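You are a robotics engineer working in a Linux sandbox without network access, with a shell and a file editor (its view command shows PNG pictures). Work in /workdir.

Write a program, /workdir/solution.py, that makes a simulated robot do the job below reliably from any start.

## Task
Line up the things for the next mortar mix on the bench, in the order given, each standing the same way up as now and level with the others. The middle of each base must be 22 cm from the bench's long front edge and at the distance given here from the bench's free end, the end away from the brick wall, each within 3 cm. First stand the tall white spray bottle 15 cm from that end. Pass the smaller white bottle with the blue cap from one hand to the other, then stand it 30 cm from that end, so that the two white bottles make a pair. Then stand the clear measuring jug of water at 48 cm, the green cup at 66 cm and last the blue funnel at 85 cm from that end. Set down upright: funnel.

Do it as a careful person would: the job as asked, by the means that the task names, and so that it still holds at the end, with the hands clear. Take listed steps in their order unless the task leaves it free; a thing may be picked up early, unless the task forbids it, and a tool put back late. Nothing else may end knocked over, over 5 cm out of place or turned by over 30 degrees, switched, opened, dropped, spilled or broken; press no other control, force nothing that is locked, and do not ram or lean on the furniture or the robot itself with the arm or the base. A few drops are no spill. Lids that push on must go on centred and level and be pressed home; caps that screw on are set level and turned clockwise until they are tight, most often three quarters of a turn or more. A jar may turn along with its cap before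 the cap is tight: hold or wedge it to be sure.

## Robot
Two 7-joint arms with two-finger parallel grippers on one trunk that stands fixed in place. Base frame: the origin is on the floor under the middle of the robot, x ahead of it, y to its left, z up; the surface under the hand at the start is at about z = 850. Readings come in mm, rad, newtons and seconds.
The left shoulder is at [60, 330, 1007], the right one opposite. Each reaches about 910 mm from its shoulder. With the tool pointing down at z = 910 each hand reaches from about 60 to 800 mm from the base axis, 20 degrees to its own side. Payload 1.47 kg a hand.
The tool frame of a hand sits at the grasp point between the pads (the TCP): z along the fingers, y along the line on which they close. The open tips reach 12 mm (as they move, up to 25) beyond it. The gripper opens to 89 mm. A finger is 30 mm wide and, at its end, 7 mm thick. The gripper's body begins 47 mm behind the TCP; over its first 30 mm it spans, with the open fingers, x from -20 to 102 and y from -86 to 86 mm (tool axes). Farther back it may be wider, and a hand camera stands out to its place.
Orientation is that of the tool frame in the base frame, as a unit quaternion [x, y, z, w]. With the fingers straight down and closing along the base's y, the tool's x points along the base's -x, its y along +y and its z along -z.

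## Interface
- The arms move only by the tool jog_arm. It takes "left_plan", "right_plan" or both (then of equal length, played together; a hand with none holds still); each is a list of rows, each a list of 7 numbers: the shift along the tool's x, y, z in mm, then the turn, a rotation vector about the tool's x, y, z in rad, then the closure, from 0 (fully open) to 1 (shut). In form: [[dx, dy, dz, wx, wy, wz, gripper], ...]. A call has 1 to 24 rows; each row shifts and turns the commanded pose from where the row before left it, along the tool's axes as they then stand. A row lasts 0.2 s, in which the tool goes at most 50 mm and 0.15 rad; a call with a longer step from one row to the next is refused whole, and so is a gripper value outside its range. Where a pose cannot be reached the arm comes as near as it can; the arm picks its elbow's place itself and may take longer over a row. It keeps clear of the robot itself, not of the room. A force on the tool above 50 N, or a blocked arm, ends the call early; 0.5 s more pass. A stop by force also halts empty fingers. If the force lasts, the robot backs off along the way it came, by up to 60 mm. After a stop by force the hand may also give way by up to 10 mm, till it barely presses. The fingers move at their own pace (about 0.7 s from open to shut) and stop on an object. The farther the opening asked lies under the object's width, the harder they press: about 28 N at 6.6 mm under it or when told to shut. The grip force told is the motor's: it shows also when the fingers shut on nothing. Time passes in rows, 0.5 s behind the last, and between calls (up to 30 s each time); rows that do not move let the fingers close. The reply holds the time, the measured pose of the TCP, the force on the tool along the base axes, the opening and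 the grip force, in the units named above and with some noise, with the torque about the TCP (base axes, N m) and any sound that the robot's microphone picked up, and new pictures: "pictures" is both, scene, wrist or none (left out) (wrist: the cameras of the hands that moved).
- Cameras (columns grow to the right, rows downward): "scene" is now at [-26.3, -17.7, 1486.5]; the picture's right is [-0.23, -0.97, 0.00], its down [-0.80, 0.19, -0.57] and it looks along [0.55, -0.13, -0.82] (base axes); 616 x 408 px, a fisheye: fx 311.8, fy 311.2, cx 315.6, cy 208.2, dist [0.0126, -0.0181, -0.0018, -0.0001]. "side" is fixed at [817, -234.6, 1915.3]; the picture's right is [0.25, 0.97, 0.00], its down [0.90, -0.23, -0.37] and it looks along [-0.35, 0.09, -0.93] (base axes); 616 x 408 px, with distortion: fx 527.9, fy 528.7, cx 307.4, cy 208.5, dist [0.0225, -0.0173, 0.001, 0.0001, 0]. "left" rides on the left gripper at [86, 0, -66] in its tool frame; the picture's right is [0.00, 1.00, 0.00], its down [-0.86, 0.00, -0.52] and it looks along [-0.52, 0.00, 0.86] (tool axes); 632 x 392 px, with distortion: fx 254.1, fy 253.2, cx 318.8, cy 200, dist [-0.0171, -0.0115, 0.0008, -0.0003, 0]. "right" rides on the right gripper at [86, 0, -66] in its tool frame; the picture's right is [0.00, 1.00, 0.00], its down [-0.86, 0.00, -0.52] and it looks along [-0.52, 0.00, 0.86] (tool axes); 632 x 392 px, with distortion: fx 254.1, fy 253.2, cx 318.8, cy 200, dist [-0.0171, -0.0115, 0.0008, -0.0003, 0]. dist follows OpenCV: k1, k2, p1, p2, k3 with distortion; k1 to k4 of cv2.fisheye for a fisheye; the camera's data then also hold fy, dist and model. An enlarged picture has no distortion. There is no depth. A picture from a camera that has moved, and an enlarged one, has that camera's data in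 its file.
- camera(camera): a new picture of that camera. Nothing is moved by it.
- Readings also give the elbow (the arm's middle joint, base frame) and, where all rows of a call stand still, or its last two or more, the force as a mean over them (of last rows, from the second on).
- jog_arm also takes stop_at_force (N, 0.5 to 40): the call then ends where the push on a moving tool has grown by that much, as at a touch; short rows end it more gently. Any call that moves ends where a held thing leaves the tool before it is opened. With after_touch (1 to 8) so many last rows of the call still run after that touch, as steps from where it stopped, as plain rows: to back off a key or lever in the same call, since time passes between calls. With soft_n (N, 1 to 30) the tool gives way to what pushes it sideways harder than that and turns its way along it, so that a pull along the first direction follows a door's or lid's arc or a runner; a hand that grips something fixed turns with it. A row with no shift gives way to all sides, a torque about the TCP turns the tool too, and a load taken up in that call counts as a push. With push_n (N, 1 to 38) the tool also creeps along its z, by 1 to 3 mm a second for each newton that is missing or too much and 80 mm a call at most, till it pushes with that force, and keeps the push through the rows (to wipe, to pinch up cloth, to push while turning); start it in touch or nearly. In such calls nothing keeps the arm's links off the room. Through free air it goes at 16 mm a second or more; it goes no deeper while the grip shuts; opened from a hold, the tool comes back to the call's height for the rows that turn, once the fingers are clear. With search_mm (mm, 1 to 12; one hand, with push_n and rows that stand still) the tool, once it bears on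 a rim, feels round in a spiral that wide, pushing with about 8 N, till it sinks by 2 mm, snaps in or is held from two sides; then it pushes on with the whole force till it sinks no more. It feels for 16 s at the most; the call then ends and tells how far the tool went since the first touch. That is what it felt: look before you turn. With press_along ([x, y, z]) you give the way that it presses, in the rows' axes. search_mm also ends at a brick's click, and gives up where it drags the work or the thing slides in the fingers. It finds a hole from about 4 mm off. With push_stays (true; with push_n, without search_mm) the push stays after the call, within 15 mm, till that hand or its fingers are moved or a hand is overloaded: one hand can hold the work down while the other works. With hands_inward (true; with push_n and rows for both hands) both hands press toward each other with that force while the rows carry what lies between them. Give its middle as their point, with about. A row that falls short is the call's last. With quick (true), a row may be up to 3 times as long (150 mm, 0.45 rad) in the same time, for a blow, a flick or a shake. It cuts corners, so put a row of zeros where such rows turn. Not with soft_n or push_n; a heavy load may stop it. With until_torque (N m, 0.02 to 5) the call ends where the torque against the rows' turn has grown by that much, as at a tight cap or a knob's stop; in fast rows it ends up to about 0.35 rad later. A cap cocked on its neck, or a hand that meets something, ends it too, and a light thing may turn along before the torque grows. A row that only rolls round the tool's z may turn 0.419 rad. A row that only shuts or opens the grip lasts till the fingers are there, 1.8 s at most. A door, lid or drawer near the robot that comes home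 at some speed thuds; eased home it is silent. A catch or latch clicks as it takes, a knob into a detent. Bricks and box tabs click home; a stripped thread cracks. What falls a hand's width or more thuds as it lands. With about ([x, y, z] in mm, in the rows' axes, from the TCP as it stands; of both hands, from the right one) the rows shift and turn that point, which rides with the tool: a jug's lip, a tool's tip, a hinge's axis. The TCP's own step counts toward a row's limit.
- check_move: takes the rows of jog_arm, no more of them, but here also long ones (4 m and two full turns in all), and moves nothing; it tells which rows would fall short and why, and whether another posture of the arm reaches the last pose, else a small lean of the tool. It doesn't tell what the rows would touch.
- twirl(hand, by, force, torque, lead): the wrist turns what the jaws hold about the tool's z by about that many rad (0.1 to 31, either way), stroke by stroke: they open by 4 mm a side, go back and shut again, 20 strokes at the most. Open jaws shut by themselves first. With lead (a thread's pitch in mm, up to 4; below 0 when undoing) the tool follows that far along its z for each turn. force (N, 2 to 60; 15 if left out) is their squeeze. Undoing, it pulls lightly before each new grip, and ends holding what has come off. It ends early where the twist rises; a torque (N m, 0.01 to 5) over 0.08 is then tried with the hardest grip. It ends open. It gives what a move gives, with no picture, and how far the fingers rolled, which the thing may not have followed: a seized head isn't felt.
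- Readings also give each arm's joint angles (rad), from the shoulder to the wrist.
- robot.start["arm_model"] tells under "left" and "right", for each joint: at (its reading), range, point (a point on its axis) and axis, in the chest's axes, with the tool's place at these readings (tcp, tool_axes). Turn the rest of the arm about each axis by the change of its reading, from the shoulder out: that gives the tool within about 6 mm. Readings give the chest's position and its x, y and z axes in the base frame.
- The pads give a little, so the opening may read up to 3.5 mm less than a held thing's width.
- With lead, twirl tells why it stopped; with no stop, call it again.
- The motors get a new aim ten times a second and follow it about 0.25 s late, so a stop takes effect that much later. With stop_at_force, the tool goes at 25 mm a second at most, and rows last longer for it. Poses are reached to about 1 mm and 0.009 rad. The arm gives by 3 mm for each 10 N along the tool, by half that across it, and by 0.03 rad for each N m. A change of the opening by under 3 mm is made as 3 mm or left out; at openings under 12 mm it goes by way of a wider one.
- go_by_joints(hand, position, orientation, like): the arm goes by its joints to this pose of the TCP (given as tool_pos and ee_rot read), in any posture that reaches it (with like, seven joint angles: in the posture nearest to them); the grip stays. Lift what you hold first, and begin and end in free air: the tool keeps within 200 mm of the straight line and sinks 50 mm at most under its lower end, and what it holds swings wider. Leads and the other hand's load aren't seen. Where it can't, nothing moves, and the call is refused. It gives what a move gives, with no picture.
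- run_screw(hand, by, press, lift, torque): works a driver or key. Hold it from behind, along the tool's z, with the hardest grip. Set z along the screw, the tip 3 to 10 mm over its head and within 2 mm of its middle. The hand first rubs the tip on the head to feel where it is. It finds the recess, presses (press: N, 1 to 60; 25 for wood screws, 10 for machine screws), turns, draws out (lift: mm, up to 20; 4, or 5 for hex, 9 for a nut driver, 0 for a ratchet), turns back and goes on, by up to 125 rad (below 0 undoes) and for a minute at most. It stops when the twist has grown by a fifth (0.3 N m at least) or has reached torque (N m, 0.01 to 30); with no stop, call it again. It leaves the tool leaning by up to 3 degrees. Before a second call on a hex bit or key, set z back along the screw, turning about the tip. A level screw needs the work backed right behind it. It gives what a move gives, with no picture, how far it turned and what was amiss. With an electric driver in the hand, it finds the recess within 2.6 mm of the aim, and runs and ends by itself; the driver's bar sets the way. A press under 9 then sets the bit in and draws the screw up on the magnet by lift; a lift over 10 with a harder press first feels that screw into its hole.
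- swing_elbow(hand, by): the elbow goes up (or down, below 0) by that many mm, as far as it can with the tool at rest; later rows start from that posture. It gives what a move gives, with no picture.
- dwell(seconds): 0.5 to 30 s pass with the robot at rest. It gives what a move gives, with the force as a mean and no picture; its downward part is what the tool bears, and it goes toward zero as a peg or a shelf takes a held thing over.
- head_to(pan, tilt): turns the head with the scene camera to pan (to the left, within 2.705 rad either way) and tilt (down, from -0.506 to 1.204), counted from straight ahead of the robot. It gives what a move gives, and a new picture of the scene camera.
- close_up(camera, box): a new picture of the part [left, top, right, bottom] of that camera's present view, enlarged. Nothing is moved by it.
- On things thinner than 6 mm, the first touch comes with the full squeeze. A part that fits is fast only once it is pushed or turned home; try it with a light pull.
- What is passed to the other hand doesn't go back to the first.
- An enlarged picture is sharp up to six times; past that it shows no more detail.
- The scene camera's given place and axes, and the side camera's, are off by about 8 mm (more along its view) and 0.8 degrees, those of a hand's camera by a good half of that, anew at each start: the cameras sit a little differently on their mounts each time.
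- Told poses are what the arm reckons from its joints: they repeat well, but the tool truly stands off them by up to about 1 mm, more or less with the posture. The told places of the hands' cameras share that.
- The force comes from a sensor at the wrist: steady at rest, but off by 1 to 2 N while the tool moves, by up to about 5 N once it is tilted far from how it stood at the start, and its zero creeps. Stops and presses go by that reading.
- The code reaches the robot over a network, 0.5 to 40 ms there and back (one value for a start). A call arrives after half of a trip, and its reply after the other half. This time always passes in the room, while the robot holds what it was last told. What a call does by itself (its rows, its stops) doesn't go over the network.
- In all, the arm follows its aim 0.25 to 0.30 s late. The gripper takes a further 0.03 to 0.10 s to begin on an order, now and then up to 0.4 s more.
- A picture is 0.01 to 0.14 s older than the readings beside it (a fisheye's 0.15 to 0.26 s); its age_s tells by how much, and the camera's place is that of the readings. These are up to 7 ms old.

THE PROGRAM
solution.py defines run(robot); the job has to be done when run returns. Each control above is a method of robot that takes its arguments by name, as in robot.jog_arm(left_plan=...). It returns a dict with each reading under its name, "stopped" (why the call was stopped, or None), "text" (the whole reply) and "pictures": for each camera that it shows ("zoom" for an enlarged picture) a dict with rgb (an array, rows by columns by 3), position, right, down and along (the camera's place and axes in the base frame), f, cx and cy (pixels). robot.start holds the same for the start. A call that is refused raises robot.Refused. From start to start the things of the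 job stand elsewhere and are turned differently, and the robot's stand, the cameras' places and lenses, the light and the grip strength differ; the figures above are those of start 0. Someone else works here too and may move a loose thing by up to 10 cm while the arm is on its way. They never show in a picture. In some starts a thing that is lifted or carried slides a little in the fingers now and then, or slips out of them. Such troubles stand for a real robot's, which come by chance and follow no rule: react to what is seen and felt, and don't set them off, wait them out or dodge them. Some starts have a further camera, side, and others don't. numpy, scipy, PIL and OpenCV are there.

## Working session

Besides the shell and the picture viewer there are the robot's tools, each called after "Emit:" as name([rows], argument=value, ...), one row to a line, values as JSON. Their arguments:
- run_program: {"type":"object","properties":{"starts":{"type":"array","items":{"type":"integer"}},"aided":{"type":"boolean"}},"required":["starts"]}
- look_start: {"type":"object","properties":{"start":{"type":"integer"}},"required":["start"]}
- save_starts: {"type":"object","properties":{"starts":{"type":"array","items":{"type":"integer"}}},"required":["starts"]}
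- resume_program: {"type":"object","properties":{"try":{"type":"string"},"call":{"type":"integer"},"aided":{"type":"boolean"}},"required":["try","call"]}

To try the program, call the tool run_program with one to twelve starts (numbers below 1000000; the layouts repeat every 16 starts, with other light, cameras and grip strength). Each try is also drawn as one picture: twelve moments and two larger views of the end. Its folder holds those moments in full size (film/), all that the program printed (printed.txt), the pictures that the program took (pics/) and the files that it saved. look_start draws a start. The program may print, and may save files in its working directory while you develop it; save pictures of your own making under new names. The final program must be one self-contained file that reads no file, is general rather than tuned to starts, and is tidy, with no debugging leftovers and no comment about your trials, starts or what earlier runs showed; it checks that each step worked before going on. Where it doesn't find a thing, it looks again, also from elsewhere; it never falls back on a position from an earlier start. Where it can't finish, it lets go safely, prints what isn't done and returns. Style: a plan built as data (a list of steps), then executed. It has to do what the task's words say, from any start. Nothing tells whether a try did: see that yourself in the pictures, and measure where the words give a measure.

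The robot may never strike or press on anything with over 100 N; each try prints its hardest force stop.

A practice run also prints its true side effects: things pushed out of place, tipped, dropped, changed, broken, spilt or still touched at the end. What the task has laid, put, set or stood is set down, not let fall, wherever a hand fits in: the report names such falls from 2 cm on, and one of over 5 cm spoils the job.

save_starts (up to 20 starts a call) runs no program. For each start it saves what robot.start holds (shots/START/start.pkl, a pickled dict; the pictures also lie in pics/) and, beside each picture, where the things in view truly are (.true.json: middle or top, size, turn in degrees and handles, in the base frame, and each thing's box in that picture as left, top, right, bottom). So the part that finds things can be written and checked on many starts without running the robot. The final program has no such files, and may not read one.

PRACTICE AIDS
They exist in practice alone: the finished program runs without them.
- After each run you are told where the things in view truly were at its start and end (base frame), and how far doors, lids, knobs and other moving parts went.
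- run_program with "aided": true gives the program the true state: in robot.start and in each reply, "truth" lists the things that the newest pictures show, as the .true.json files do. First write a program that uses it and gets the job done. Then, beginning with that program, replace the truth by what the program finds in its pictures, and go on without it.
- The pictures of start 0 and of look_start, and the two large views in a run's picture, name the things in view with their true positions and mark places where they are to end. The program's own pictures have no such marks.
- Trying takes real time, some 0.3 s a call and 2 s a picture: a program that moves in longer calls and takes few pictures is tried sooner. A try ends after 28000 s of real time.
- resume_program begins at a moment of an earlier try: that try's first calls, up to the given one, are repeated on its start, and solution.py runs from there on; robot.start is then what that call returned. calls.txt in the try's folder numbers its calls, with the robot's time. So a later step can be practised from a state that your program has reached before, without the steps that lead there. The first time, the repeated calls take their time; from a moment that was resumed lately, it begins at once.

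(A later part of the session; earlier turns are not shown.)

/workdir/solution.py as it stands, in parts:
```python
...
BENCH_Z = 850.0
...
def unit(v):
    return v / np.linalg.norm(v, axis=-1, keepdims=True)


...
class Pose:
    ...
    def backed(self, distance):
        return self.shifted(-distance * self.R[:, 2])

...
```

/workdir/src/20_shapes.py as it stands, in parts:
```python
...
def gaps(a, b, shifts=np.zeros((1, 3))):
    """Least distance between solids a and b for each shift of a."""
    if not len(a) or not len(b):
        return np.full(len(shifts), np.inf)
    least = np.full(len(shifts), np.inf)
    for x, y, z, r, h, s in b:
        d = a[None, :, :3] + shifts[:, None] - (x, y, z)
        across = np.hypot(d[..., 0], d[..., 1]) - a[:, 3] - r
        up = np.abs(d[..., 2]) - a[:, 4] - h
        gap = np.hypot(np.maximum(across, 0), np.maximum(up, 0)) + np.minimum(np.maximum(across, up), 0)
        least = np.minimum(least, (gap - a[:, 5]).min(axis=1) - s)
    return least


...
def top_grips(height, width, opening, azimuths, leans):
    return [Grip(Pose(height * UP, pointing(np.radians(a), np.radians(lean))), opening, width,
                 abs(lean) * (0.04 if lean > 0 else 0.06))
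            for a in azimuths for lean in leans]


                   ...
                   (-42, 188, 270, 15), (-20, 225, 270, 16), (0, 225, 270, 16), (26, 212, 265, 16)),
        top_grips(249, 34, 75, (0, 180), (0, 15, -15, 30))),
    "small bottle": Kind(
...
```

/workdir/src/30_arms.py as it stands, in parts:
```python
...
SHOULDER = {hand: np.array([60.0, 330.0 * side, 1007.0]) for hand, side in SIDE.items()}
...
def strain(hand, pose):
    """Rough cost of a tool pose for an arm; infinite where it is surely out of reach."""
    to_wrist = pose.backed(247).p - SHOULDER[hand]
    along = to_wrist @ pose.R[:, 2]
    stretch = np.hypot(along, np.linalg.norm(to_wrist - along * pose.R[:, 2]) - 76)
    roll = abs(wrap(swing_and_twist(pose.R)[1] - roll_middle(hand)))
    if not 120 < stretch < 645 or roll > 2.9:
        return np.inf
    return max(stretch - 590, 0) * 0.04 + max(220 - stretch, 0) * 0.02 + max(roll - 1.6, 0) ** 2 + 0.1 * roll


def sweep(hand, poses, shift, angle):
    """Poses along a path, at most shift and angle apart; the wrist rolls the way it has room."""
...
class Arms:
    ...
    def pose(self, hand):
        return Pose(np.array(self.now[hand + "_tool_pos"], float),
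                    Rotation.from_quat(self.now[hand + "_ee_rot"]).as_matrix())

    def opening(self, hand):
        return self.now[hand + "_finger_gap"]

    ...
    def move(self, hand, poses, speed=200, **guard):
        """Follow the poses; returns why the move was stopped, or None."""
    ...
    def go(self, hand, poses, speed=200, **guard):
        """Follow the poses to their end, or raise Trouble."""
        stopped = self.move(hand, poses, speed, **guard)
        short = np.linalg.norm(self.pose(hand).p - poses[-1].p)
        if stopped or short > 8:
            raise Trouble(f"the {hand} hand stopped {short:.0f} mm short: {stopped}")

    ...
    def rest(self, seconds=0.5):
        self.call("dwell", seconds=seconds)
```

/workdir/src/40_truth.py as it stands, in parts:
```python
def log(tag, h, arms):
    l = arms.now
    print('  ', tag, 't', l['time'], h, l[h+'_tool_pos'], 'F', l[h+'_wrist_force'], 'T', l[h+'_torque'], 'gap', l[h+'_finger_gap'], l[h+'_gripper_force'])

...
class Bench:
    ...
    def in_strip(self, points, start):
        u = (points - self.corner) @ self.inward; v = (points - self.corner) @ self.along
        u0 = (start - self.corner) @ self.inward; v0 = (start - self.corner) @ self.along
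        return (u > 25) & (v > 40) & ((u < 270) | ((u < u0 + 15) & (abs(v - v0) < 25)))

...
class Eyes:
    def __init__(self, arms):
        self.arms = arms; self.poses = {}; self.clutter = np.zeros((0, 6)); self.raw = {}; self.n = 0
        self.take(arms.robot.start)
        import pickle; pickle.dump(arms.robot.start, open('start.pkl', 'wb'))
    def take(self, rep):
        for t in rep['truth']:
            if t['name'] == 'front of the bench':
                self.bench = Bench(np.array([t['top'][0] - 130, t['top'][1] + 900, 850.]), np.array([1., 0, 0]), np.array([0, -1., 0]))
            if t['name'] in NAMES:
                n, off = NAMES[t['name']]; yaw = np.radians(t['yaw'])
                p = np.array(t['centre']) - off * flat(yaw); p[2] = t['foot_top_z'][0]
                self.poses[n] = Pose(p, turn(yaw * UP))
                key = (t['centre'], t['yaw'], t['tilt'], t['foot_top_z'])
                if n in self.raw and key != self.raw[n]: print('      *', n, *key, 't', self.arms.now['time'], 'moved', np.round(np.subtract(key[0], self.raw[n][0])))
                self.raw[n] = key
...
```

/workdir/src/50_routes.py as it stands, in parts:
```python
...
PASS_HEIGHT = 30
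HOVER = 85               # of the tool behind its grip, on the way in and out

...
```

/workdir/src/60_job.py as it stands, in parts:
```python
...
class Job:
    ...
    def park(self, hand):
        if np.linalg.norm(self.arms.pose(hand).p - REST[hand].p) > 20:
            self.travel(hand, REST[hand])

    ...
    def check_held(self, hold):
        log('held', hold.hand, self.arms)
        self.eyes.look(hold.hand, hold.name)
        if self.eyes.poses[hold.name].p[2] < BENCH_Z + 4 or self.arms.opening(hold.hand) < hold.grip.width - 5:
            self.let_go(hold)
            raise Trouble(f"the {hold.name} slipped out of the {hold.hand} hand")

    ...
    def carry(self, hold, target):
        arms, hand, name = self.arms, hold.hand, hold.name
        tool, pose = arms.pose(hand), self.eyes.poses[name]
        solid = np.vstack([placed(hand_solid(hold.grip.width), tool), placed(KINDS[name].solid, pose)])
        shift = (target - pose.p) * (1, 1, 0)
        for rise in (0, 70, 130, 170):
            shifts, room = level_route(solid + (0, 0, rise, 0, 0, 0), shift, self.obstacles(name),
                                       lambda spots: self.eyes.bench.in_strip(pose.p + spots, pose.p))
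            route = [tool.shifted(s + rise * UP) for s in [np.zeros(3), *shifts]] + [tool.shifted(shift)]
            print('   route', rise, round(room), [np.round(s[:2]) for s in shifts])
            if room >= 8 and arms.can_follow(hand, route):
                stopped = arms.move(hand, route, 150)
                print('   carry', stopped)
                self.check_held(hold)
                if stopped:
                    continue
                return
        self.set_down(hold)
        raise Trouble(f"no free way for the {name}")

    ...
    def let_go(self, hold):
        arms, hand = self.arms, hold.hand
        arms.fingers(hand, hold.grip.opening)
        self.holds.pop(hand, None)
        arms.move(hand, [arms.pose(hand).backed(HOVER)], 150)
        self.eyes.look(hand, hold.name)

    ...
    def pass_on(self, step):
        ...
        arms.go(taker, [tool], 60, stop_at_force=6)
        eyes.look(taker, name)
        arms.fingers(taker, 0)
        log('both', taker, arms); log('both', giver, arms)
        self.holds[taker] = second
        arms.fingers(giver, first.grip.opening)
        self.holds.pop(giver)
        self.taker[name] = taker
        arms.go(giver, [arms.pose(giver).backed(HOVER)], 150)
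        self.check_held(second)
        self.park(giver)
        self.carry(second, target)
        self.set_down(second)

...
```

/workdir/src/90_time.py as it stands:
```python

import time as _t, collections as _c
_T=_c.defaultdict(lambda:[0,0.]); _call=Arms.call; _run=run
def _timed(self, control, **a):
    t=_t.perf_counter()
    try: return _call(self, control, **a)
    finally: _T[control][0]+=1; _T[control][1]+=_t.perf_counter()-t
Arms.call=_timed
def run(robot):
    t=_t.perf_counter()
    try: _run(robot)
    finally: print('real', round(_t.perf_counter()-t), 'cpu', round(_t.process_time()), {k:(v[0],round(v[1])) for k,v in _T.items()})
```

Emit:
run_program(starts=[14,21,38,11], aided=true)

```text
start 14: the program ran to its end; ended at 119 s after 112 calls; force stops 0; side effects: none; picture: runs/006_start14/film.png
truly, at the start (base frame, mm): spray bottle middle [434.0, 153.0, 985.0], turned -90.0 degrees; front of the bench top [540.0, -400.0, 850.0], turned -90.0 degrees; plasticiser bottle middle [582.0, -246.0, 932.0], turned 95.0 degrees; measuring jug middle [840.0, -149.0, 922.0], turned -90.0 degrees; mixing cup middle [583.0, -443.0, 893.0], turned -51.0 degrees; funnel middle [490.0, -125.0, 912.0], turned -90.0 degrees; spray bottle trigger middle [434.0, 190.0, 1075.0], turned to -0.0 degrees (shut 0.0, open 20.0); bottle cap middle [582.0, -246.0, 1010.0], turned 95.0 degrees
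truly, at the end (base frame, mm): spray bottle middle [434.0, 151.0, 985.0], turned -91.0 degrees; front of the bench top [540.0, -400.0, 850.0], turned -90.0 degrees; plasticiser bottle middle [582.0, -246.0, 932.0], turned 95.0 degrees; measuring jug middle [840.0, -149.0, 922.0], turned -90.0 degrees; mixing cup middle [583.0, -443.0, 893.0], turned -51.0 degrees; funnel middle [490.0, -125.0, 912.0], turned -90.0 degrees; spray bottle trigger middle [435.0, 187.0, 1075.0], turned to -0.0 degrees (shut 0.0, open 20.0); bottle cap middle [582.0, -246.0, 1010.0], turned 95.0 degrees
truly, parts that move: spray bottle trigger turns from 0 (shut) to 20 (open) degrees: -0 at the start, -0 to -0 on the way, -0 at the end; bench scale tare button slides from 0 (shut) to 2 (open) mm: -0 at the start, -0 to -0 on the way, -0 at the end
,  0.]), array([190., 180.]), array([199., 200.])]
   route 170 -1 [array([10.,  0.]), array([190., 180.]), array([199., 200.])]
   down True t 82.7 left [431.5, 148.9, 1099.3] F [-0.1, 0.3, -6.2] T [-0.09, -0.09, -0.04] gap 32.8 27.4
      * spray bottle [433.0, 152.0, 985.0] -90.0 0 [850.0, 1120.0] t 85.0 moved [  2.   0. -28.]
spray bottle: no free way for the spray bottle
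   hold left 90.0 1.2 [  0.   0. 249.]
   gripped t 92.0 left [433.0, 149.0, 1099.4] F [0.4, -0.1, -0.3] T [0.01, 0.03, 0.0] gap 32.8 27.9
   held t 93.1 left [432.7, 149.4, 1128.7] F [-0.4, 0.2, -8.1] T [0.0, -0.03, -0.04] gap 32.8 28.2
      * spray bottle [433.0, 152.0, 1014.0] -91.0 0 [879.0, 1149.0] t 93.1 moved [ 0.  0. 29.]
   route 0 -1 [array([10.,  0.]), array([190., 180.]), array([197., 200.])]
   route 70 -1 [array([10.,  0.]), array([190., 180.]), array([197., 200.])]
   route 130 -1 [array([10.,  0.]), array([190., 180.]), array([197., 200.])]
   route 170 -1 [array([10.,  0.]), array([190., 180.]), array([197., 200.])]
   down True t 96.0 left [433.6, 149.3, 1099.5] F [-0.1, 0.0, -6.4] T [-0.06, -0.02, -0.03] gap 32.8 28.3
      * spray bottle [434.0, 152.0, 985.0] -91.0 0 [850.0, 1120.0] t 98.3 moved [  1.   0. -29.]
spray bottle: no free way for the spray bottle
   hold left 89.0 1.2 [  0.   0. 249.]
   gripped t 105.6 left [433.5, 149.8, 1099.4] F [-0.3, 0.7, 2.5] T [-0.01, 0.01, -0.04] gap 32.8 27.9
   held t 106.7 left [434.1, 148.9, 1128.1] F [-0.3, 0.2, -8.0] T [0.0, -0.03, -0.03] gap 32.8 28.3
      * spray bottle [434.0, 151.0, 1014.0] -91.0 0 [878.0, 1149.0] t 106.7 moved [ 0. -1. 29.]
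   route 0 -1 [array([10.,  0.]), array([190., 180.]), array([196., 201.])]
   route 70 -1 [array([10.,  0.]), array([190., 180.]), array([196., 201.])]
   route 130 -1 [array([10.,  0.]), array([190., 180.]), array([196., 201.])]
   route 170 -1 [array([10.,  0.]), array([190., 180.]), array([196., 201.])]
   down True t 109.6 left [434.3, 148.7, 1099.8] F [0.0, 0.3, -6.8] T [0.0, -0.14, -0.03] gap 32.8 27.6
      * spray bottle [434.0, 151.0, 985.0] -91.0 0 [850.0, 1120.0] t 111.9 moved [  0.   0. -29.]
spray bottle: no free way for the spray bottle
not done Step(action='stand', thing='spray bottle', from_end=150)
spray bottle [-196.  -201.5    0. ]
small bottle [ -48. -446.    0.]
jug [ 210.  -154.5    0. ]
cup [ -47. -283.    0.]
funnel [-140.  235.    0.]
real 260 cpu 6 {'head_to': (1, 5), 'jog_arm': (59, 192), 'camera': (37, 49), 'close_up': (2, 6), 'check_move': (13, 3)}

start 21: the program ran to its end; ended at 25 s after 26 calls; force stops 0; side effects: none; picture: runs/006_start21/film.png
truly, at the start (base frame, mm): spray bottle middle [657.0, 5.0, 985.0], turned -90.0 degrees; front of the bench top [540.0, -400.0, 850.0], turned -90.0 degrees; plasticiser bottle middle [477.0, -254.0, 932.0], turned 4.0 degrees; measuring jug middle [773.0, -144.0, 922.0], turned -90.0 degrees; mixing cup middle [579.0, -472.0, 893.0], turned 33.0 degrees; funnel middle [490.0, -90.0, 912.0], turned -90.0 degrees; bottle cap middle [477.0, -254.0, 1010.0], turned 4.0 degrees; spray bottle trigger middle [657.0, 42.0, 1075.0], turned to -0.0 degrees (shut 0.0, open 20.0)
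truly, at the end (base frame, mm): spray bottle middle [657.0, 5.0, 985.0], turned -90.0 degrees; front of the bench top [540.0, -400.0, 850.0], turned -90.0 degrees; plasticiser bottle middle [477.0, -254.0, 932.0], turned 4.0 degrees; measuring jug middle [773.0, -144.0, 922.0], turned -90.0 degrees; mixing cup middle [579.0, -472.0, 893.0], turned 33.0 degrees; funnel middle [490.0, -90.0, 912.0], turned -90.0 degrees; bottle cap middle [477.0, -254.0, 1010.0], turned 4.0 degrees
truly, parts that move: spray bottle trigger turns from 0 (shut) to 20 (open) degrees: -0 at the start, -0 to -0 on the way, -0 at the end; bench scale tare button slides from 0 (shut) to 2 (open) mm: -0 at the start, -0 to -0 on the way, -0 at the end
== spray bottle
spray bottle: no hand can take the spray bottle
spray bottle: no hand can take the spray bottle
spray bottle: no hand can take the spray bottle
spray bottle: no hand can take the spray bottle
spray bottle: no hand can take the spray bottle
spray bottle: no hand can take the spray bottle
not done Step(action='stand', thing='spray bottle', from_end=150)
spray bottle [  27.  -347.5    0. ]
small bottle [-153. -454.    0.]
jug [ 143.  -149.5    0. ]
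cup [ -51. -312.    0.]
funnel [-140.  270.    0.]
real 75 cpu 1 {'head_to': (1, 4), 'jog_arm': (8, 37), 'camera': (13, 24), 'close_up': (4, 10)}

start 38: the program ran to its end; ended at 199 s after 202 calls; force stops 0; side effects: none; picture: runs/006_start38/film.png
truly, at the start (base frame, mm): spray bottle middle [413.0, 160.0, 985.0], turned -90.0 degrees; front of the bench top [440.0, -350.0, 850.0], turned -90.0 degrees; plasticiser bottle middle [402.0, -371.0, 932.0], turned 8.0 degrees; measuring jug middle [604.0, -159.0, 922.0], turned -90.0 degrees; mixing cup middle [515.0, -386.0, 893.0], turned 85.0 degrees; funnel middle [390.0, -74.0, 912.0], turned -90.0 degrees; spray bottle trigger middle [413.0, 197.0, 1075.0], turned to -0.0 degrees (shut 0.0, open 20.0); bottle cap middle [402.0, -371.0, 1010.0], turned 8.0 degrees; bench scale tare button middle [716.0, 150.0, 914.0], slid to -0.0 (shut 0.0, open 2.0)
truly, at the end (base frame, mm): spray bottle middle [530.0, 405.0, 985.0], turned -90.0 degrees; front of the bench top [440.0, -350.0, 850.0], turned -90.0 degrees; plasticiser bottle middle [531.0, 251.0, 932.0], turned 8.0 degrees; measuring jug middle [532.0, 56.0, 922.0], turned -88.0 degrees; mixing cup middle [532.0, -110.0, 893.0], turned 84.0 degrees; funnel middle [531.0, -308.0, 912.0], turned -89.0 degrees; spray bottle trigger middle [530.0, 442.0, 1075.0], turned to -0.0 degrees (shut 0.0, open 20.0); bottle cap middle [531.0, 251.0, 1010.0], turned 8.0 degrees
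truly, parts that move: spray bottle trigger turns from 0 (shut) to 20 (open) degrees: -0 at the start, -0 to -0 on the way, -0 at the end; bench scale tare button slides from 0 (shut) to 2 (open) mm: -0 at the start, -0 to -0 on the way, -0 at the end; power isolator turns from -90 (shut) to 0 (open) degrees: 0 at the start, 0 to 0 on the way, 0 at the end; belt direction switch turns from -40 (shut) to 40 (open) degrees: 40 at the start, 40 to 40 on the way, 40 at the end; belt speed dial turns from -60 (shut) to 60 (open) degrees: 0 at the start, 0 to 0 on the way, 0 at the end; start button slides from 0 (shut) to 5 (open) mm: -0 at the start, -0 to -0 on the way, -0 at the end; stop button slides from 0 (shut) to 5 (open) mm: -0 at the start, -0 to -0 on the way, -0 at the end; agitator switch turns from -40 (shut) to 40 (open) degrees: -40 at the start, -40 to -40 on the way, -40 at the end
5.6 27.5
   held t 154.8 right [543.3, -125.6, 1002.0] F [0.1, -0.1, -4.9] T [0.09, 0.27, 0.0] gap 5.6 26.7
      * jug [597.0, -154.0, 950.0] -88.0 1 [876.0, 1024.0] t 154.8 moved [-1.  2. 28.]
   route 0 70 [array([-20.,  40.]), array([-20., 110.]), array([-66., 210.])]
   carry None
   held t 157.8 right [477.7, 83.8, 1002.0] F [0.2, -0.3, -4.8] T [0.1, 0.28, -0.01] gap 5.6 27.6
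      * jug [531.0, 56.0, 950.0] -88.0 1 [876.0, 1024.0] t 157.8 moved [-66. 210.   0.]
   down True t 160.1 right [478.9, 83.6, 974.6] F [0.6, 0.1, -3.6] T [0.07, 0.19, 0.01] gap 5.6 27.1
      * jug [532.0, 56.0, 922.0] -88.0 0 [850.0, 995.0] t 162.3 moved [  1.   0. -28.]
== cup
   hold right 40.0 0.0 [ 31. -36.  66.]
   gripped t 172.0 right [545.6, -422.1, 917.5] F [0.9, 0.2, 2.9] T [0.19, 0.12, -0.03] gap 5.2 27.1
   held t 173.1 right [544.9, -422.2, 944.4] F [0.2, 0.1, -0.8] T [-0.04, 0.02, 0.0] gap 4.4 25.8
      * cup [516.0, -387.0, 920.0] 84.0 1 [877.0, 964.0] t 173.1 moved [ 1. -1. 27.]
   route 0 23 [array([  0., 240.]), array([ 10., 260.]), array([ 14., 277.])]
   carry None
   held t 176.5 right [561.1, -145.5, 943.2] F [0.2, -0.3, -0.8] T [0.02, 0.01, 0.0] gap 4.4 26.4
      * cup [532.0, -110.0, 919.0] 83.0 1 [875.0, 963.0] t 176.5 moved [ 16. 277.  -1.]
   down True t 178.6 right [561.6, -145.7, 918.6] F [0.3, -0.2, -0.7] T [0.0, 0.02, -0.01] gap 4.4 26.4
      * cup [532.0, -110.0, 893.0] 84.0 0 [850.0, 935.0] t 180.6 moved [  0.   0. -26.]
== funnel
   hold right 45.0 0.0 [  0.   0. 102.]
   gripped t 189.1 right [390.3, -63.4, 952.0] F [0.3, -0.2, 0.1] T [0.04, 0.06, 0.0] gap 18.0 27.7
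   held t 190.4 right [390.2, -63.9, 982.1] F [0.2, -0.1, -0.5] T [0.02, 0.02, 0.0] gap 18.0 28.1
      * funnel [390.0, -75.0, 943.0] -90.0 0 [880.0, 1005.0] t 190.4 moved [ 0. -1. 31.]
   route 0 39 [array([-10., -20.]), array([-10., -80.]), array([  20., -140.]), array([ 100., -220.]), array([ 140., -235.])]
   carry None
   held t 194.3 right [529.7, -299.4, 982.2] F [-0.3, -0.1, 0.6] T [-0.03, -0.02, 0.0] gap 15.6 27.7
      * funnel [531.0, -308.0, 913.0] -89.0 0 [850.0, 975.0] t 194.3 moved [ 141. -233.  -30.]
      * funnel [531.0, -308.0, 912.0] -89.0 0 [850.0, 975.0] t 196.6 moved [ 0.  0. -1.]
funnel: the funnel slipped out of the right hand
spray bottle [0.  2.5 0. ]
small bottle [1. 1. 0.]
jug [1.5 0.5 0. ]
cup [2. 0. 0.]
funnel [0.8 2.  0. ]
real 538 cpu 8 {'head_to': (1, 5), 'jog_arm': (95, 396), 'camera': (67, 100), 'close_up': (2, 6), 'check_move': (37, 26)}

start 11: the program ran to its end; ended at 91 s after 104 calls; force stops 0; side effects: none; picture: runs/006_start11/film.png
truly, at the start (base frame, mm): spray bottle middle [413.0, 193.0, 985.0], turned -90.0 degrees; front of the bench top [490.0, -400.0, 850.0], turned -90.0 degrees; plasticiser bottle middle [437.0, -246.0, 932.0], turned -39.0 degrees; measuring jug middle [696.0, -166.0, 922.0], turned -90.0 degrees; mixing cup middle [469.0, -422.0, 893.0], turned 9.0 degrees; funnel middle [424.0, -69.0, 912.0], turned -29.0 degrees; spray bottle trigger middle [413.0, 230.0, 1075.0], turned to -0.0 degrees (shut 0.0, open 20.0); bottle cap middle [437.0, -246.0, 1010.0], turned -39.0 degrees
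truly, at the end (base frame, mm): spray bottle middle [406.0, 192.0, 985.0], turned -93.0 degrees; front of the bench top [490.0, -400.0, 850.0], turned -90.0 degrees; plasticiser bottle middle [437.0, -246.0, 932.0], turned -39.0 degrees; measuring jug middle [696.0, -166.0, 922.0], turned -90.0 degrees; mixing cup middle [469.0, -422.0, 893.0], turned 9.0 degrees; funnel middle [424.0, -69.0, 912.0], turned -29.0 degrees; spray bottle trigger middle [408.0, 229.0, 1075.0], turned to -0.0 degrees (shut 0.0, open 20.0); bottle cap middle [437.0, -246.0, 1010.0], turned -39.0 degrees
truly, parts that move: spray bottle trigger turns from 0 (shut) to 20 (open) degrees: -0 at the start, -0 to -0 on the way, -0 at the end; bench scale tare button slides from 0 (shut) to 2 (open) mm: -0 at the start, -0 to -0 on the way, -0 at the end
 [872.0, 1143.0] t 44.7 moved [-1.  2. 23.]
      * spray bottle [407.0, 197.0, 985.0] -91.0 0 [850.0, 1120.0] t 47.0 moved [  1.  -1. -23.]
spray bottle: the spray bottle slipped out of the left hand
   hold left -91.0 0.0 [  0.   0. 249.]
   gripped t 54.2 left [406.8, 194.5, 1101.7] F [-0.5, 0.3, 4.6] T [-0.06, 0.08, -0.01] gap 23.9 27.7
   held t 55.4 left [407.4, 194.4, 1126.1] F [0.0, 0.1, -7.9] T [0.01, 0.09, -0.01] gap 23.9 27.9
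      * spray bottle [407.0, 198.0, 1009.0] -91.0 1 [874.0, 1145.0] t 55.4 moved [ 0.  1. 24.]
      * spray bottle [406.0, 199.0, 985.0] -91.0 0 [850.0, 1120.0] t 57.7 moved [ -1.   1. -24.]
spray bottle: the spray bottle slipped out of the left hand
   hold left -91.0 0.0 [  0.   0. 249.]
   gripped t 64.7 left [406.2, 196.8, 1101.9] F [-0.4, 0.4, 4.6] T [-0.05, 0.07, -0.03] gap 23.9 27.9
   held t 65.8 left [405.9, 197.0, 1125.5] F [0.1, -0.3, -8.8] T [0.07, 0.05, 0.0] gap 23.9 27.9
      * spray bottle [406.0, 199.0, 1009.0] -91.0 0 [873.0, 1144.0] t 65.8 moved [ 0.  0. 24.]
      * spray bottle [412.0, 193.0, 985.0] -92.0 0 [850.0, 1120.0] t 68.2 moved [  6.  -6. -24.]
spray bottle: the spray bottle slipped out of the left hand
   hold left -92.0 0.0 [  0.   0. 249.]
   gripped t 75.2 left [412.1, 190.5, 1102.3] F [-0.7, 0.0, 5.5] T [0.02, 0.02, -0.01] gap 23.9 28.0
   held t 76.4 left [411.8, 190.6, 1124.8] F [0.3, -0.4, -8.9] T [0.06, 0.05, 0.0] gap 23.9 27.4
      * spray bottle [411.0, 194.0, 1007.0] -92.0 1 [872.0, 1143.0] t 76.4 moved [-1.  1. 22.]
      * spray bottle [412.0, 192.0, 985.0] -93.0 0 [850.0, 1120.0] t 78.7 moved [  1.  -2. -22.]
spray bottle: the spray bottle slipped out of the left hand
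   hold left -93.0 0.0 [  0.   0. 249.]
   gripped t 85.9 left [412.5, 189.4, 1101.9] F [1.1, -0.7, 4.5] T [0.04, 0.08, 0.01] gap 23.9 28.4
   held t 87.0 left [410.9, 190.1, 1125.5] F [0.3, -0.2, -8.4] T [0.05, 0.07, 0.01] gap 23.9 27.6
      * spray bottle [411.0, 194.0, 1008.0] -93.0 0 [873.0, 1144.0] t 87.0 moved [-1.  2. 23.]
      * spray bottle [406.0, 192.0, 985.0] -93.0 0 [850.0, 1120.0] t 89.4 moved [ -5.  -2. -23.]
spray bottle: the spray bottle slipped out of the left hand
not done Step(action='stand', thing='spray bottle', from_end=150)
spray bottle [-174.1 -160.5    0. ]
small bottle [-143. -446.    0.]
jug [ 116.  -171.5    0. ]
cup [-111. -262.    0.]
funnel [-164.7  285.8    0. ]
real 211 cpu 2 {'head_to': (1, 5), 'jog_arm': (51, 144), 'camera': (37, 52), 'close_up': (2, 6), 'check_move': (13, 3)}
```

```bash
cd /workdir; head -64 runs/006_start38/printed.txt | cut -c1-150 | sed 's/array//g; s/ T \[[^]]*\]//'; head -12 runs/006_start11/printed.txt | cut -c1-150
```

```text
== spray bottle
   hold left -90.0 0.0 [  0.   0. 249.]
   gripped t 31.9 left [413.4, 157.5, 1102.0] F [0.1, 0.4, 4.8] gap 24.0 27.6
   held t 33.0 left [412.7, 158.1, 1125.4] F [0.2, -0.1, -8.4] gap 24.0 27.3
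      * spray bottle [412.0, 162.0, 1008.0] -90.0 1 [873.0, 1144.0] t 33.0 moved [-1.  2. 23.]
      * spray bottle [413.0, 162.0, 985.0] -90.0 0 [850.0, 1120.0] t 35.2 moved [  1.   0. -23.]
spray bottle: the spray bottle slipped out of the left hand
   hold left -90.0 0.0 [  0.   0. 249.]
   gripped t 42.0 left [412.9, 160.0, 1102.2] F [0.0, 0.4, 4.9] gap 24.0 28.0
   held t 43.1 left [412.9, 159.8, 1124.6] F [0.1, 0.3, -8.5] gap 24.0 27.5
      * spray bottle [413.0, 163.0, 1007.0] -90.0 1 [872.0, 1143.0] t 43.1 moved [ 0.  1. 22.]
      * spray bottle [413.0, 164.0, 985.0] -90.0 0 [850.0, 1120.0] t 45.4 moved [  0.   1. -22.]
spray bottle: the spray bottle slipped out of the left hand
   hold left -90.0 0.0 [  0.   0. 249.]
   gripped t 53.5 left [412.5, 161.7, 1097.8] F [0.3, 0.0, -0.1] gap 32.8 27.9
   held t 55.6 left [413.5, 161.2, 1129.9] F [1.1, -0.2, -8.3] gap 32.8 27.2
      * spray bottle [413.0, 163.0, 1017.0] -90.0 0 [882.0, 1152.0] t 55.6 moved [ 0. -1. 32.]
   route 0 114 [([117., 240.])]
   carry None
   held t 58.5 left [529.9, 401.5, 1129.7] F [0.3, -0.4, -8.5] gap 32.8 27.5
      * spray bottle [530.0, 404.0, 1017.0] -90.0 1 [881.0, 1152.0] t 58.5 moved [117. 241.   0.]
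   down True t 60.9 left [529.7, 401.3, 1098.2] F [0.4, 0.2, -5.9] gap 32.8 28.7
      * spray bottle [530.0, 405.0, 985.0] -90.0 0 [850.0, 1120.0] t 63.1 moved [  0.   1. -32.]
== small bottle
   meeting [400. 100. 880.] [  53. -127.] 0.0
   gripped t 75.3 right [402.5, -371.5, 1014.3] F [-0.3, 0.1, 0.1] gap 37.2 28.1
   held t 76.5 right [401.4, -370.7, 1043.6] F [0.0, -0.1, -3.1] gap 37.2 27.6
      * small bottle [401.0, -371.0, 962.0] 8.0 0 [879.0, 1044.0] t 76.5 moved [-1.  0. 30.]
   route 0 19 [([-10.,  10.]), ([-10.,  30.]), ([ 70., 190.]), ([ 70., 210.]), ([120., 330.]), ([ 90., 400.]), ([ 3
   carry None
   held t 82.0 right [398.5, 100.2, 1043.0] F [0.0, -0.3, -2.8] gap 37.2 27.9
      * small bottle [399.0, 100.0, 961.0] 8.0 0 [879.0, 1044.0] t 82.0 moved [ -2. 471.  -1.]
small bottle: the left hand has no free way
   down True t 86.4 right [398.8, 100.4, 1014.3] F [-0.2, -0.2, -2.2] gap 37.2 28.1
      * small bottle [399.0, 100.0, 932.0] 8.0 0 [850.0, 1015.0] t 88.7 moved [  0.   0. -29.]
   meeting [520. 200. 880.] [ -7. 173.] 0.0
   gripped t 103.4 left [399.6, 100.4, 1013.8] F [0.0, -0.6, -0.2] gap 37.6 27.8
   held t 104.5 left [398.3, 100.2, 1042.4] F [0.2, -0.1, -3.2] gap 37.6 27.8
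      * small bottle [398.0, 100.0, 961.0] 8.0 0 [879.0, 1044.0] t 104.5 moved [-1.  0. 29.]
   route 0 71 [([80., 80.]), ([122., 100.])]
   carry None
   held t 107.0 left [520.6, 200.9, 1042.6] F [-0.2, -0.1, -3.4] gap 37.6 27.3
      * small bottle [520.0, 201.0, 961.0] 8.0 0 [879.0, 1044.0] t 107.0 moved [122. 101.   0.]
   both t 117.6 right [515.7, 200.2, 970.7] F [0.5, 1.5, -0.1] gap 68.4 27.5
   both t 117.6 left [520.5, 200.0, 1042.8] F [-0.4, -1.4, -3.6] gap 37.6 27.7
   held t 119.8 right [516.2, 199.1, 969.7] F [0.1, -0.2, 0.1] gap 68.4 28.2
      * small bottle [520.0, 199.0, 961.0] 8.0 0 [878.0, 1043.0] t 119.8 moved [ 0. -2.  0.]
   route 0 48 [([ 0., 30.]), ([10., 51.])]
   carry None
   held t 125.5 right [526.4, 250.4, 971.1] F [0.1, -0.2, 0.0] gap 68.4 27.5
      * small bottle [531.0, 251.0, 962.0] 8.0 0 [879.0, 1045.0] t 125.5 moved [11. 52.  1.]
   down True t 127.9 right [526.9, 251.1, 942.0] F [0.4, -0.1, 0.1] gap 68.4 27.8
      * small bottle [531.0, 251.0, 932.0] 8.0 0 [850.0, 1015.0] t 130.9 moved [  0.   0. -30.]
== jug
   hold right 75.0 0.0 [-55.  15. 123.]
   gripped t 143.1 right [549.1, -129.6, 973.5] F [0.0, -0.6, 0.2] gap 5.6 27.9
   held t 144.2 right [549.6, -129.1, 1002.1] F [0.4, -0.2, -4.7] gap 11.2 6.5
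      * jug [595.0, -154.0, 939.0] -89.0 10 [853.0, 1025.0] t 144.2 moved [-9.  5. 17.]
      * jug [598.0, -156.0, 922.0] -91.0 0 [850.0, 995.0] t 146.4 moved [  3.  -2. -17.]
jug: the jug slipped out of the right hand
   hold right 74.0 0.0 [-54.  16. 123.]
   gripped t 153.7 right [543.9, -125.9, 973.4] F [-0.7, -0.4, 0.1] gap 5.6 27.5
   held t 154.8 right [543.3, -125.6, 1002.0] F [0.1, -0.1, -4.9] gap 5.6 26.7
      * jug [597.0, -154.0, 950.0] -88.0 1 [876.0, 1024.0] t 154.8 moved [-1.  2. 28.]
== spray bottle
   hold left -90.0 0.0 [  0.   0. 249.]
   gripped t 33.0 left [413.7, 189.3, 1102.2] F [-1.4, 0.6, 5.9] T [-0.21, 0.1, -0.02] gap 23.9 27.9
   held t 34.2 left [413.3, 190.6, 1124.4] F [0.1, 0.2, -8.2] T [-0.05, 0.0, 0.0] gap 23.9 28.0
      * spray bottle [412.0, 195.0, 1007.0] -90.0 1 [872.0, 1143.0] t 34.2 moved [-1.  2. 22.]
      * spray bottle [407.0, 196.0, 985.0] -91.0 0 [850.0, 1120.0] t 36.5 moved [ -5.   1. -22.]
spray bottle: the spray bottle slipped out of the left hand
   hold left -91.0 0.0 [  0.   0. 249.]
   gripped t 43.5 left [406.9, 193.1, 1102.3] F [-0.7, 0.4, 6.0] T [-0.06, 0.05, -0.02] gap 23.9 27.8
   held t 44.7 left [406.6, 194.0, 1125.0] F [0.7, 0.0, -8.3] T [0.0, 0.13, 0.0] gap 23.9 28.4
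      * spray bottle [406.0, 198.0, 1008.0] -91.0 0 [872.0, 1143.0] t 44.7 moved [-1.  2. 23.]
      * spray bottle [407.0, 197.0, 985.0] -91.0 0 [850.0, 1120.0] t 47.0 moved [  1.  -1. -23.]
```

```bash
cd /workdir; python3 - <<'E'
import re
s=open('src/20_shapes.py').read()
s=s.replace("top_grips(249, 34, 75, (0, 180), (0, 15, -15, 30))","top_grips(258, 24, 70, (0, 180), (0, 15, -15, 30, 42))")
open('src/20_shapes.py','w').write(s)
s=open('src/30_arms.py').read()
s=s.replace("""    return max(stretch - 590, 0) * 0.04 + max(220 - stretch, 0) * 0.02 + max(roll - 1.6, 0) ** 2 + 0.1 * roll""",
"""    outward = unit((pose.p - SHOULDER[hand]) * (1, 1, 0))
    crooked = np.linalg.norm(pose.R[:2, 2]) - pose.R[:, 2] @ outward
    return (max(stretch - 590, 0) * 0.04 + max(260 - stretch, 0) * 0.03 + max(roll - 1.6, 0) ** 2 + 0.1 * roll
            + 8 * crooked ** 2)""")
open('src/30_arms.py','w').write(s)
s=open('src/50_routes.py').read()
s=s.replace("HOVER = 85 ","HOVER = 70 ")
open('src/50_routes.py','w').write(s)
s=open('src/40_truth.py').read()
s=s.replace("(u > 25) & (v > 40)","(u > min(40, u0 - 12)) & (v > min(40, v0 - 12))")
s=s.replace("    def take(self, rep):\n        for t in rep['truth']:","    def take(self, rep):\n        for t in rep.get('truth', []):")
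s=s.replace("if n in self.raw and key != self.raw[n]:","if n in self.raw and (np.abs(np.subtract(key[0], self.raw[n][0])).max() > 1.5 or key[2] != self.raw[n][2]):")
s=s.replace("        self.take(arms.robot.start)","        self.take(arms.robot.start); arms.eyes = self")
s="\nimport builtins\ndef print(*a):\n    with open('log.txt', 'a') as f: builtins.print(*a, file=f)\n"+s
s=s.replace("l[h+'_gripper_force'])","l[h+'_gripper_force'], [x for x in l['text'].split('\\n') if 'sound' in x or 'heard' in x] or '')")
open('src/40_truth.py','w').write(s)
s=open('src/90_time.py').read()
s=s.replace("    try: return _call(self, control, **a)","""    try:
        r = _call(self, control, **a)
        if control == 'jog_arm' and hasattr(self, 'eyes'): self.eyes.take(r)
        if r.get('stopped') and 'as much as was asked' not in r['stopped']: print('   STOP', r['stopped'])
        if control == 'check_move' and 'every row' not in r['text']: print('   check', r['text'][:130])
        return r""")
open('src/90_time.py','w').write(s)
s=open('src/60_job.py').read()
s=s.replace('''        if self.eyes.poses[hold.name].p[2] < BENCH_Z + 4 or self.arms.opening(hold.hand) < hold.grip.width - 5:
            self.let_go(hold)
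''','''        if self.eyes.poses[hold.name].p[2] < BENCH_Z + 4 or self.arms.opening(hold.hand) < hold.grip.width - 4:
            self.arms.rest(); log('later', hold.hand, self.arms)
            self.arms.rest(); log('later', hold.hand, self.arms)
''')
s=s.replace('''                stopped = arms.move(hand, route, 150)
''','''                path = sweep(hand, [tool, *route], 20, 1)
                for i in range(0, len(path), 6):
                    stopped = arms.move(hand, path[i:i + 6], 110)
                    log('seg', hand, arms)
                    if stopped or self.eyes.poses[name].p[2] < BENCH_Z + 4:
                        break
''')
s=s.replace("                print('   carry', stopped)\n","")
s=s.replace("        self.park(giver)\n        self.carry(second, target)","        self.carry(second, target)\n")
s=s.replace("        arms.go(giver, [arms.pose(giver).backed(HOVER)], 150)\n        self.check_held(second)\n","        arms.go(giver, [arms.pose(giver).backed(HOVER)], 150)\n        self.check_held(second)\n        self.park(giver)\n")
s=s.replace("[np.round(s[:2]) for s in shifts]","len(shifts)")
open('src/60_job.py','w').write(s)
E
cat src/10* src/20* src/30* src/40_truth.py src/50* src/60* src/90* > solution.py; python3 -c "import solution"
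```

```text
(no output)
```

Emit:
run_program(starts=[30,21,43,51,56,63], aided=true)

```text
start 30: the program ran to its end; ended at 141 s after 169 calls; force stops 0; side effects: none; picture: runs/007_start30/film.png
truly, at the start (base frame, mm): spray bottle middle [434.0, 153.0, 985.0], turned -90.0 degrees; front of the bench top [540.0, -400.0, 850.0], turned -90.0 degrees; plasticiser bottle middle [582.0, -246.0, 932.0], turned 95.0 degrees; measuring jug middle [840.0, -149.0, 922.0], turned -90.0 degrees; mixing cup middle [583.0, -443.0, 893.0], turned -51.0 degrees; funnel middle [490.0, -125.0, 912.0], turned -90.0 degrees; spray bottle trigger middle [434.0, 190.0, 1075.0], turned to -0.0 degrees (shut 0.0, open 20.0); bottle cap middle [582.0, -246.0, 1010.0], turned 95.0 degrees
truly, at the end (base frame, mm): spray bottle middle [630.0, 353.0, 985.0], turned -90.0 degrees; front of the bench top [540.0, -400.0, 850.0], turned -90.0 degrees; plasticiser bottle middle [601.0, -200.0, 932.0], turned 95.0 degrees; measuring jug middle [840.0, -149.0, 922.0], turned -90.0 degrees; mixing cup middle [583.0, -443.0, 893.0], turned -51.0 degrees; funnel middle [490.0, -125.0, 912.0], turned -90.0 degrees; spray bottle trigger middle [630.0, 390.0, 1075.0], turned to -0.0 degrees (shut 0.0, open 20.0); bottle cap middle [601.0, -200.0, 1010.0], turned 95.0 degrees
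truly, parts that move: spray bottle trigger turns from 0 (shut) to 20 (open) degrees: -0 at the start, -0 to -0 on the way, -0 at the end; bench scale tare button slides from 0 (shut) to 2 (open) mm: -0 at the start, -0 to -0 on the way, -0 at the end; belt direction switch turns from -40 (shut) to 40 (open) degrees: 40 at the start, 40 to 40 on the way, 40 at the end; power isolator turns from -90 (shut) to 0 (open) degrees: 0 at the start, 0 to 0 on the way, 0 at the end; belt speed dial turns from -60 (shut) to 60 (open) degrees: 0 at the start, 0 to 0 on the way, 0 at the end; stop button slides from 0 (shut) to 5 (open) mm: -0 at the start, -0 to -0 on the way, -0 at the end; start button slides from 0 (shut) to 5 (open) mm: -0 at the start, -0 to -0 on the way, -0 at the end

start 21: the program ran to its end; ended at 177 s after 155 calls; force stops 0; side effects: none; picture: runs/007_start21/film.png
truly, at the start (base frame, mm): spray bottle middle [657.0, 5.0, 985.0], turned -90.0 degrees; front of the bench top [540.0, -400.0, 850.0], turned -90.0 degrees; plasticiser bottle middle [477.0, -254.0, 932.0], turned 4.0 degrees; measuring jug middle [773.0, -144.0, 922.0], turned -90.0 degrees; mixing cup middle [579.0, -472.0, 893.0], turned 33.0 degrees; funnel middle [490.0, -90.0, 912.0], turned -90.0 degrees; bottle cap middle [477.0, -254.0, 1010.0], turned 4.0 degrees; spray bottle trigger middle [657.0, 42.0, 1075.0], turned to -0.0 degrees (shut 0.0, open 20.0)
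truly, at the end (base frame, mm): spray bottle middle [629.0, 351.0, 985.0], turned -90.0 degrees; front of the bench top [540.0, -400.0, 850.0], turned -90.0 degrees; plasticiser bottle middle [631.0, 201.0, 932.0], turned 4.0 degrees; measuring jug middle [631.0, 7.0, 922.0], turned -89.0 degrees; mixing cup middle [629.0, -159.0, 893.0], turned 33.0 degrees; funnel middle [630.0, -360.0, 912.0], turned -90.0 degrees; spray bottle trigger middle [629.0, 388.0, 1075.0], turned to -0.0 degrees (shut 0.0, open 20.0); bottle cap middle [631.0, 201.0, 1010.0], turned 4.0 degrees
truly, parts that move: spray bottle trigger turns from 0 (shut) to 20 (open) degrees: -0 at the start, -0 to -0 on the way, -0 at the end; bench scale tare button slides from 0 (shut) to 2 (open) mm: -0 at the start, -0 to -0 on the way, -0 at the end; power isolator turns from -90 (shut) to 0 (open) degrees: 0 at the start, 0 to 0 on the way, 0 at the end; mortar pump slides from 0 (shut) to 35 (open) mm: -0 at the start, -0 to -0 on the way, -0 at the end; start button slides from 0 (shut) to 5 (open) mm: -0 at the start, -0 to -0 on the way, -0 at the end; belt direction switch turns from -40 (shut) to 40 (open) degrees: 40 at the start, 40 to 40 on the way, 40 at the end; stop button slides from 0 (shut) to 5 (open) mm: -0 at the start, -0 to -0 on the way, -0 at the end; belt speed dial turns from -60 (shut) to 60 (open) degrees: 0 at the start, 0 to 0 on the way, 0 at the end

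start 43: the program ran to its end; ended at 160 s after 153 calls; force stops 0; side effects: none; picture: runs/007_start43/film.png
truly, at the start (base frame, mm): spray bottle middle [413.0, 193.0, 985.0], turned -90.0 degrees; front of the bench top [490.0, -400.0, 850.0], turned -90.0 degrees; plasticiser bottle middle [437.0, -246.0, 932.0], turned -39.0 degrees; measuring jug middle [696.0, -166.0, 922.0], turned -90.0 degrees; mixing cup middle [469.0, -422.0, 893.0], turned 9.0 degrees; funnel middle [424.0, -69.0, 912.0], turned -29.0 degrees; spray bottle trigger middle [413.0, 230.0, 1075.0], turned to -0.0 degrees (shut 0.0, open 20.0); bottle cap middle [437.0, -246.0, 1010.0], turned -39.0 degrees
truly, at the end (base frame, mm): spray bottle middle [581.0, 352.0, 985.0], turned -90.0 degrees; front of the bench top [490.0, -400.0, 850.0], turned -90.0 degrees; plasticiser bottle middle [580.0, 199.0, 932.0], turned -40.0 degrees; measuring jug middle [578.0, 6.0, 922.0], turned -89.0 degrees; mixing cup middle [578.0, -160.0, 893.0], turned 9.0 degrees; funnel middle [589.0, -356.0, 912.0], turned -29.0 degrees; spray bottle trigger middle [581.0, 388.0, 1075.0], turned to -0.0 degrees (shut 0.0, open 20.0); bottle cap middle [580.0, 199.0, 1010.0], turned -40.0 degrees
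truly, parts that move: spray bottle trigger turns from 0 (shut) to 20 (open) degrees: -0 at the start, -0 to -0 on the way, -0 at the end; bench scale tare button slides from 0 (shut) to 2 (open) mm: -0 at the start, -0 to -0 on the way, -0 at the end; power isolator turns from -90 (shut) to 0 (open) degrees: 0 at the start, 0 to 0 on the way, 0 at the end; start button slides from 0 (shut) to 5 (open) mm: -0 at the start, -0 to -0 on the way, -0 at the end; belt direction switch turns from -40 (shut) to 40 (open) degrees: 40 at the start, 40 to 40 on the way, 40 at the end; stop button slides from 0 (shut) to 5 (open) mm: -0 at the start, -0 to -0 on the way, -0 at the end; belt speed dial turns from -60 (shut) to 60 (open) degrees: 0 at the start, 0 to 0 on the way, 0 at the end; count reset button slides from 0 (shut) to 5 (open) mm: -0 at the start, -0 to -0 on the way, -0 at the end

start 51: the program crashed; ended at 17 s after 12 calls; force stops 0; side effects: none; picture: runs/007_start51/film.png
truly, at the start (base frame, mm): spray bottle middle [384.0, 324.0, 985.0], turned -90.0 degrees; front of the bench top [490.0, -350.0, 850.0], turned -90.0 degrees; plasticiser bottle middle [437.0, -225.0, 932.0], turned 95.0 degrees; measuring jug middle [714.0, -117.0, 922.0], turned -90.0 degrees; mixing cup middle [544.0, -460.0, 893.0], turned -55.0 degrees; funnel middle [409.0, -70.0, 912.0], turned -86.0 degrees; bottle cap middle [437.0, -225.0, 1010.0], turned 95.0 degrees; spray bottle trigger middle [384.0, 360.0, 1075.0], turned to -0.0 degrees (shut 0.0, open 20.0); face brick middle [715.0, -350.0, 878.0], turned -94.0 degrees; mortared block middle [715.0, -605.0, 887.0], turned -88.0 degrees
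truly, at the end (base frame, mm): spray bottle middle [384.0, 324.0, 985.0], turned -90.0 degrees; front of the bench top [490.0, -350.0, 850.0], turned -90.0 degrees; plasticiser bottle middle [437.0, -225.0, 932.0], turned 95.0 degrees; measuring jug middle [714.0, -117.0, 922.0], turned -90.0 degrees; mixing cup middle [544.0, -460.0, 893.0], turned -55.0 degrees; funnel middle [409.0, -70.0, 912.0], turned -86.0 degrees; spray bottle trigger middle [384.0, 360.0, 1075.0], turned to -0.0 degrees (shut 0.0, open 20.0); bottle cap middle [437.0, -225.0, 1010.0], turned 95.0 degrees
truly, parts that move: spray bottle trigger turns from 0 (shut) to 20 (open) degrees: -0 at the start, -0 to -0 on the way, -0 at the end; bench scale tare button slides from 0 (shut) to 2 (open) mm: -0 at the start, -0 to -0 on the way, -0 at the end
Traceback (most recent call last):
  File "solution.py", line 747, in run
    try: _run(robot)
         ~~~~^^^^^^^
  File "solution.py", line 720, in run
    job.arms.go(hand, [pose], 250)
    ~~~~~~~~~~~^^^^^^^^^^^^^^^^^^^
  File "solution.py", line 329, in go
    raise Trouble(f"the {hand} hand stopped {short:.0f} mm short: {stopped}")
<run_path>.Trouble: the right hand stopped 110 mm short: None

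start 56: the program ran to its end; ended at 173 s after 157 calls; force stops 1, the hardest at 50 N; side effects: none; picture: runs/007_start56/film.png
truly, at the start (base frame, mm): spray bottle middle [491.0, 4.0, 985.0], turned -90.0 degrees; front of the bench top [440.0, -450.0, 850.0], turned -90.0 degrees; plasticiser bottle middle [359.0, -461.0, 932.0], turned 88.0 degrees; measuring jug middle [655.0, -196.0, 922.0], turned -90.0 degrees; mixing cup middle [513.0, -565.0, 893.0], turned 33.0 degrees; funnel middle [390.0, -152.0, 912.0], turned -90.0 degrees; spray bottle trigger middle [491.0, 41.0, 1075.0], turned to -0.0 degrees (shut 0.0, open 20.0); bottle cap middle [359.0, -461.0, 1010.0], turned 88.0 degrees; bench scale tare button middle [716.0, 50.0, 914.0], slid to -0.0 (shut 0.0, open 2.0)
truly, at the end (base frame, mm): spray bottle middle [529.0, 303.0, 985.0], turned -90.0 degrees; front of the bench top [440.0, -450.0, 850.0], turned -90.0 degrees; plasticiser bottle middle [530.0, 150.0, 932.0], turned 89.0 degrees; measuring jug middle [530.0, -43.0, 922.0], turned -92.0 degrees; mixing cup middle [530.0, -209.0, 893.0], turned 33.0 degrees; funnel middle [531.0, -411.0, 912.0], turned -90.0 degrees; spray bottle trigger middle [529.0, 339.0, 1075.0], turned to -0.0 degrees (shut 0.0, open 20.0); bottle cap middle [530.0, 150.0, 1010.0], turned 89.0 degrees
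truly, parts that move: spray bottle trigger turns from 0 (shut) to 20 (open) degrees: -0 at the start, -0 to -0 on the way, -0 at the end; bench scale tare button slides from 0 (shut) to 2 (open) mm: -0 at the start, -0 to -0 on the way, -0 at the end; power isolator turns from -90 (shut) to 0 (open) degrees: 0 at the start, 0 to 0 on the way, 0 at the end; belt direction switch turns from -40 (shut) to 40 (open) degrees: 40 at the start, 40 to 40 on the way, 40 at the end; belt speed dial turns from -60 (shut) to 60 (open) degrees: 0 at the start, 0 to 0 on the way, 0 at the end; start button slides from 0 (shut) to 5 (open) mm: -0 at the start, -0 to -0 on the way, -0 at the end; stop button slides from 0 (shut) to 5 (open) mm: -0 at the start, -0 to -0 on the way, -0 at the end; mortar pump slides from 0 (shut) to 35 (open) mm: -0 at the start, -0 to -0 on the way, -0 at the end

start 63: the program ran to its end; ended at 161 s after 152 calls; force stops 0; side effects: none; picture: runs/007_start63/film.png
truly, at the start (base frame, mm): spray bottle middle [496.0, 270.0, 985.0], turned -90.0 degrees; front of the bench top [490.0, -400.0, 850.0], turned -90.0 degrees; plasticiser bottle middle [426.0, -487.0, 932.0], turned 125.0 degrees; measuring jug middle [654.0, -221.0, 922.0], turned -90.0 degrees; mixing cup middle [442.0, -366.0, 893.0], turned 97.0 degrees; funnel middle [415.0, -172.0, 912.0], turned 89.0 degrees; spray bottle trigger middle [496.0, 307.0, 1075.0], turned to -0.0 degrees (shut 0.0, open 20.0); bottle cap middle [426.0, -487.0, 1010.0], turned 125.0 degrees
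truly, at the end (base frame, mm): spray bottle middle [580.0, 354.0, 985.0], turned -90.0 degrees; front of the bench top [490.0, -400.0, 850.0], turned -90.0 degrees; plasticiser bottle middle [581.0, 200.0, 932.0], turned 128.0 degrees; measuring jug middle [578.0, 6.0, 922.0], turned -89.0 degrees; mixing cup middle [579.0, -161.0, 893.0], turned 98.0 degrees; funnel middle [581.0, -340.0, 912.0], turned 89.0 degrees; spray bottle trigger middle [580.0, 391.0, 1075.0], turned to -0.0 degrees (shut 0.0, open 20.0); bottle cap middle [581.0, 200.0, 1010.0], turned 128.0 degrees
truly, parts that move: spray bottle trigger turns from 0 (shut) to 20 (open) degrees: -0 at the start, -0 to -0 on the way, -0 at the end; bench scale tare button slides from 0 (shut) to 2 (open) mm: -0 at the start, -0 to -0 on the way, -0 at the end; agitator switch turns from -40 (shut) to 40 (open) degrees: -40 at the start, -40 to -40 on the way, -40 at the end; belt speed dial turns from -60 (shut) to 60 (open) degrees: 0 at the start, 0 to 0 on the way, 0 at the end; emergency stop slides from 0 (shut) to 8 (open) mm: 0 at the start, 0 to 0 on the way, 0 at the end; belt direction switch turns from -40 (shut) to 40 (open) degrees: 40 at the start, 40 to 40 on the way, 40 at the end; count reset button slides from 0 (shut) to 5 (open) mm: -0 at the start, -0 to -0 on the way, -0 at the end; power isolator turns from -90 (shut) to 0 (open) degrees: 0 at the start, 0 to 0 on the way, 0 at the end
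```

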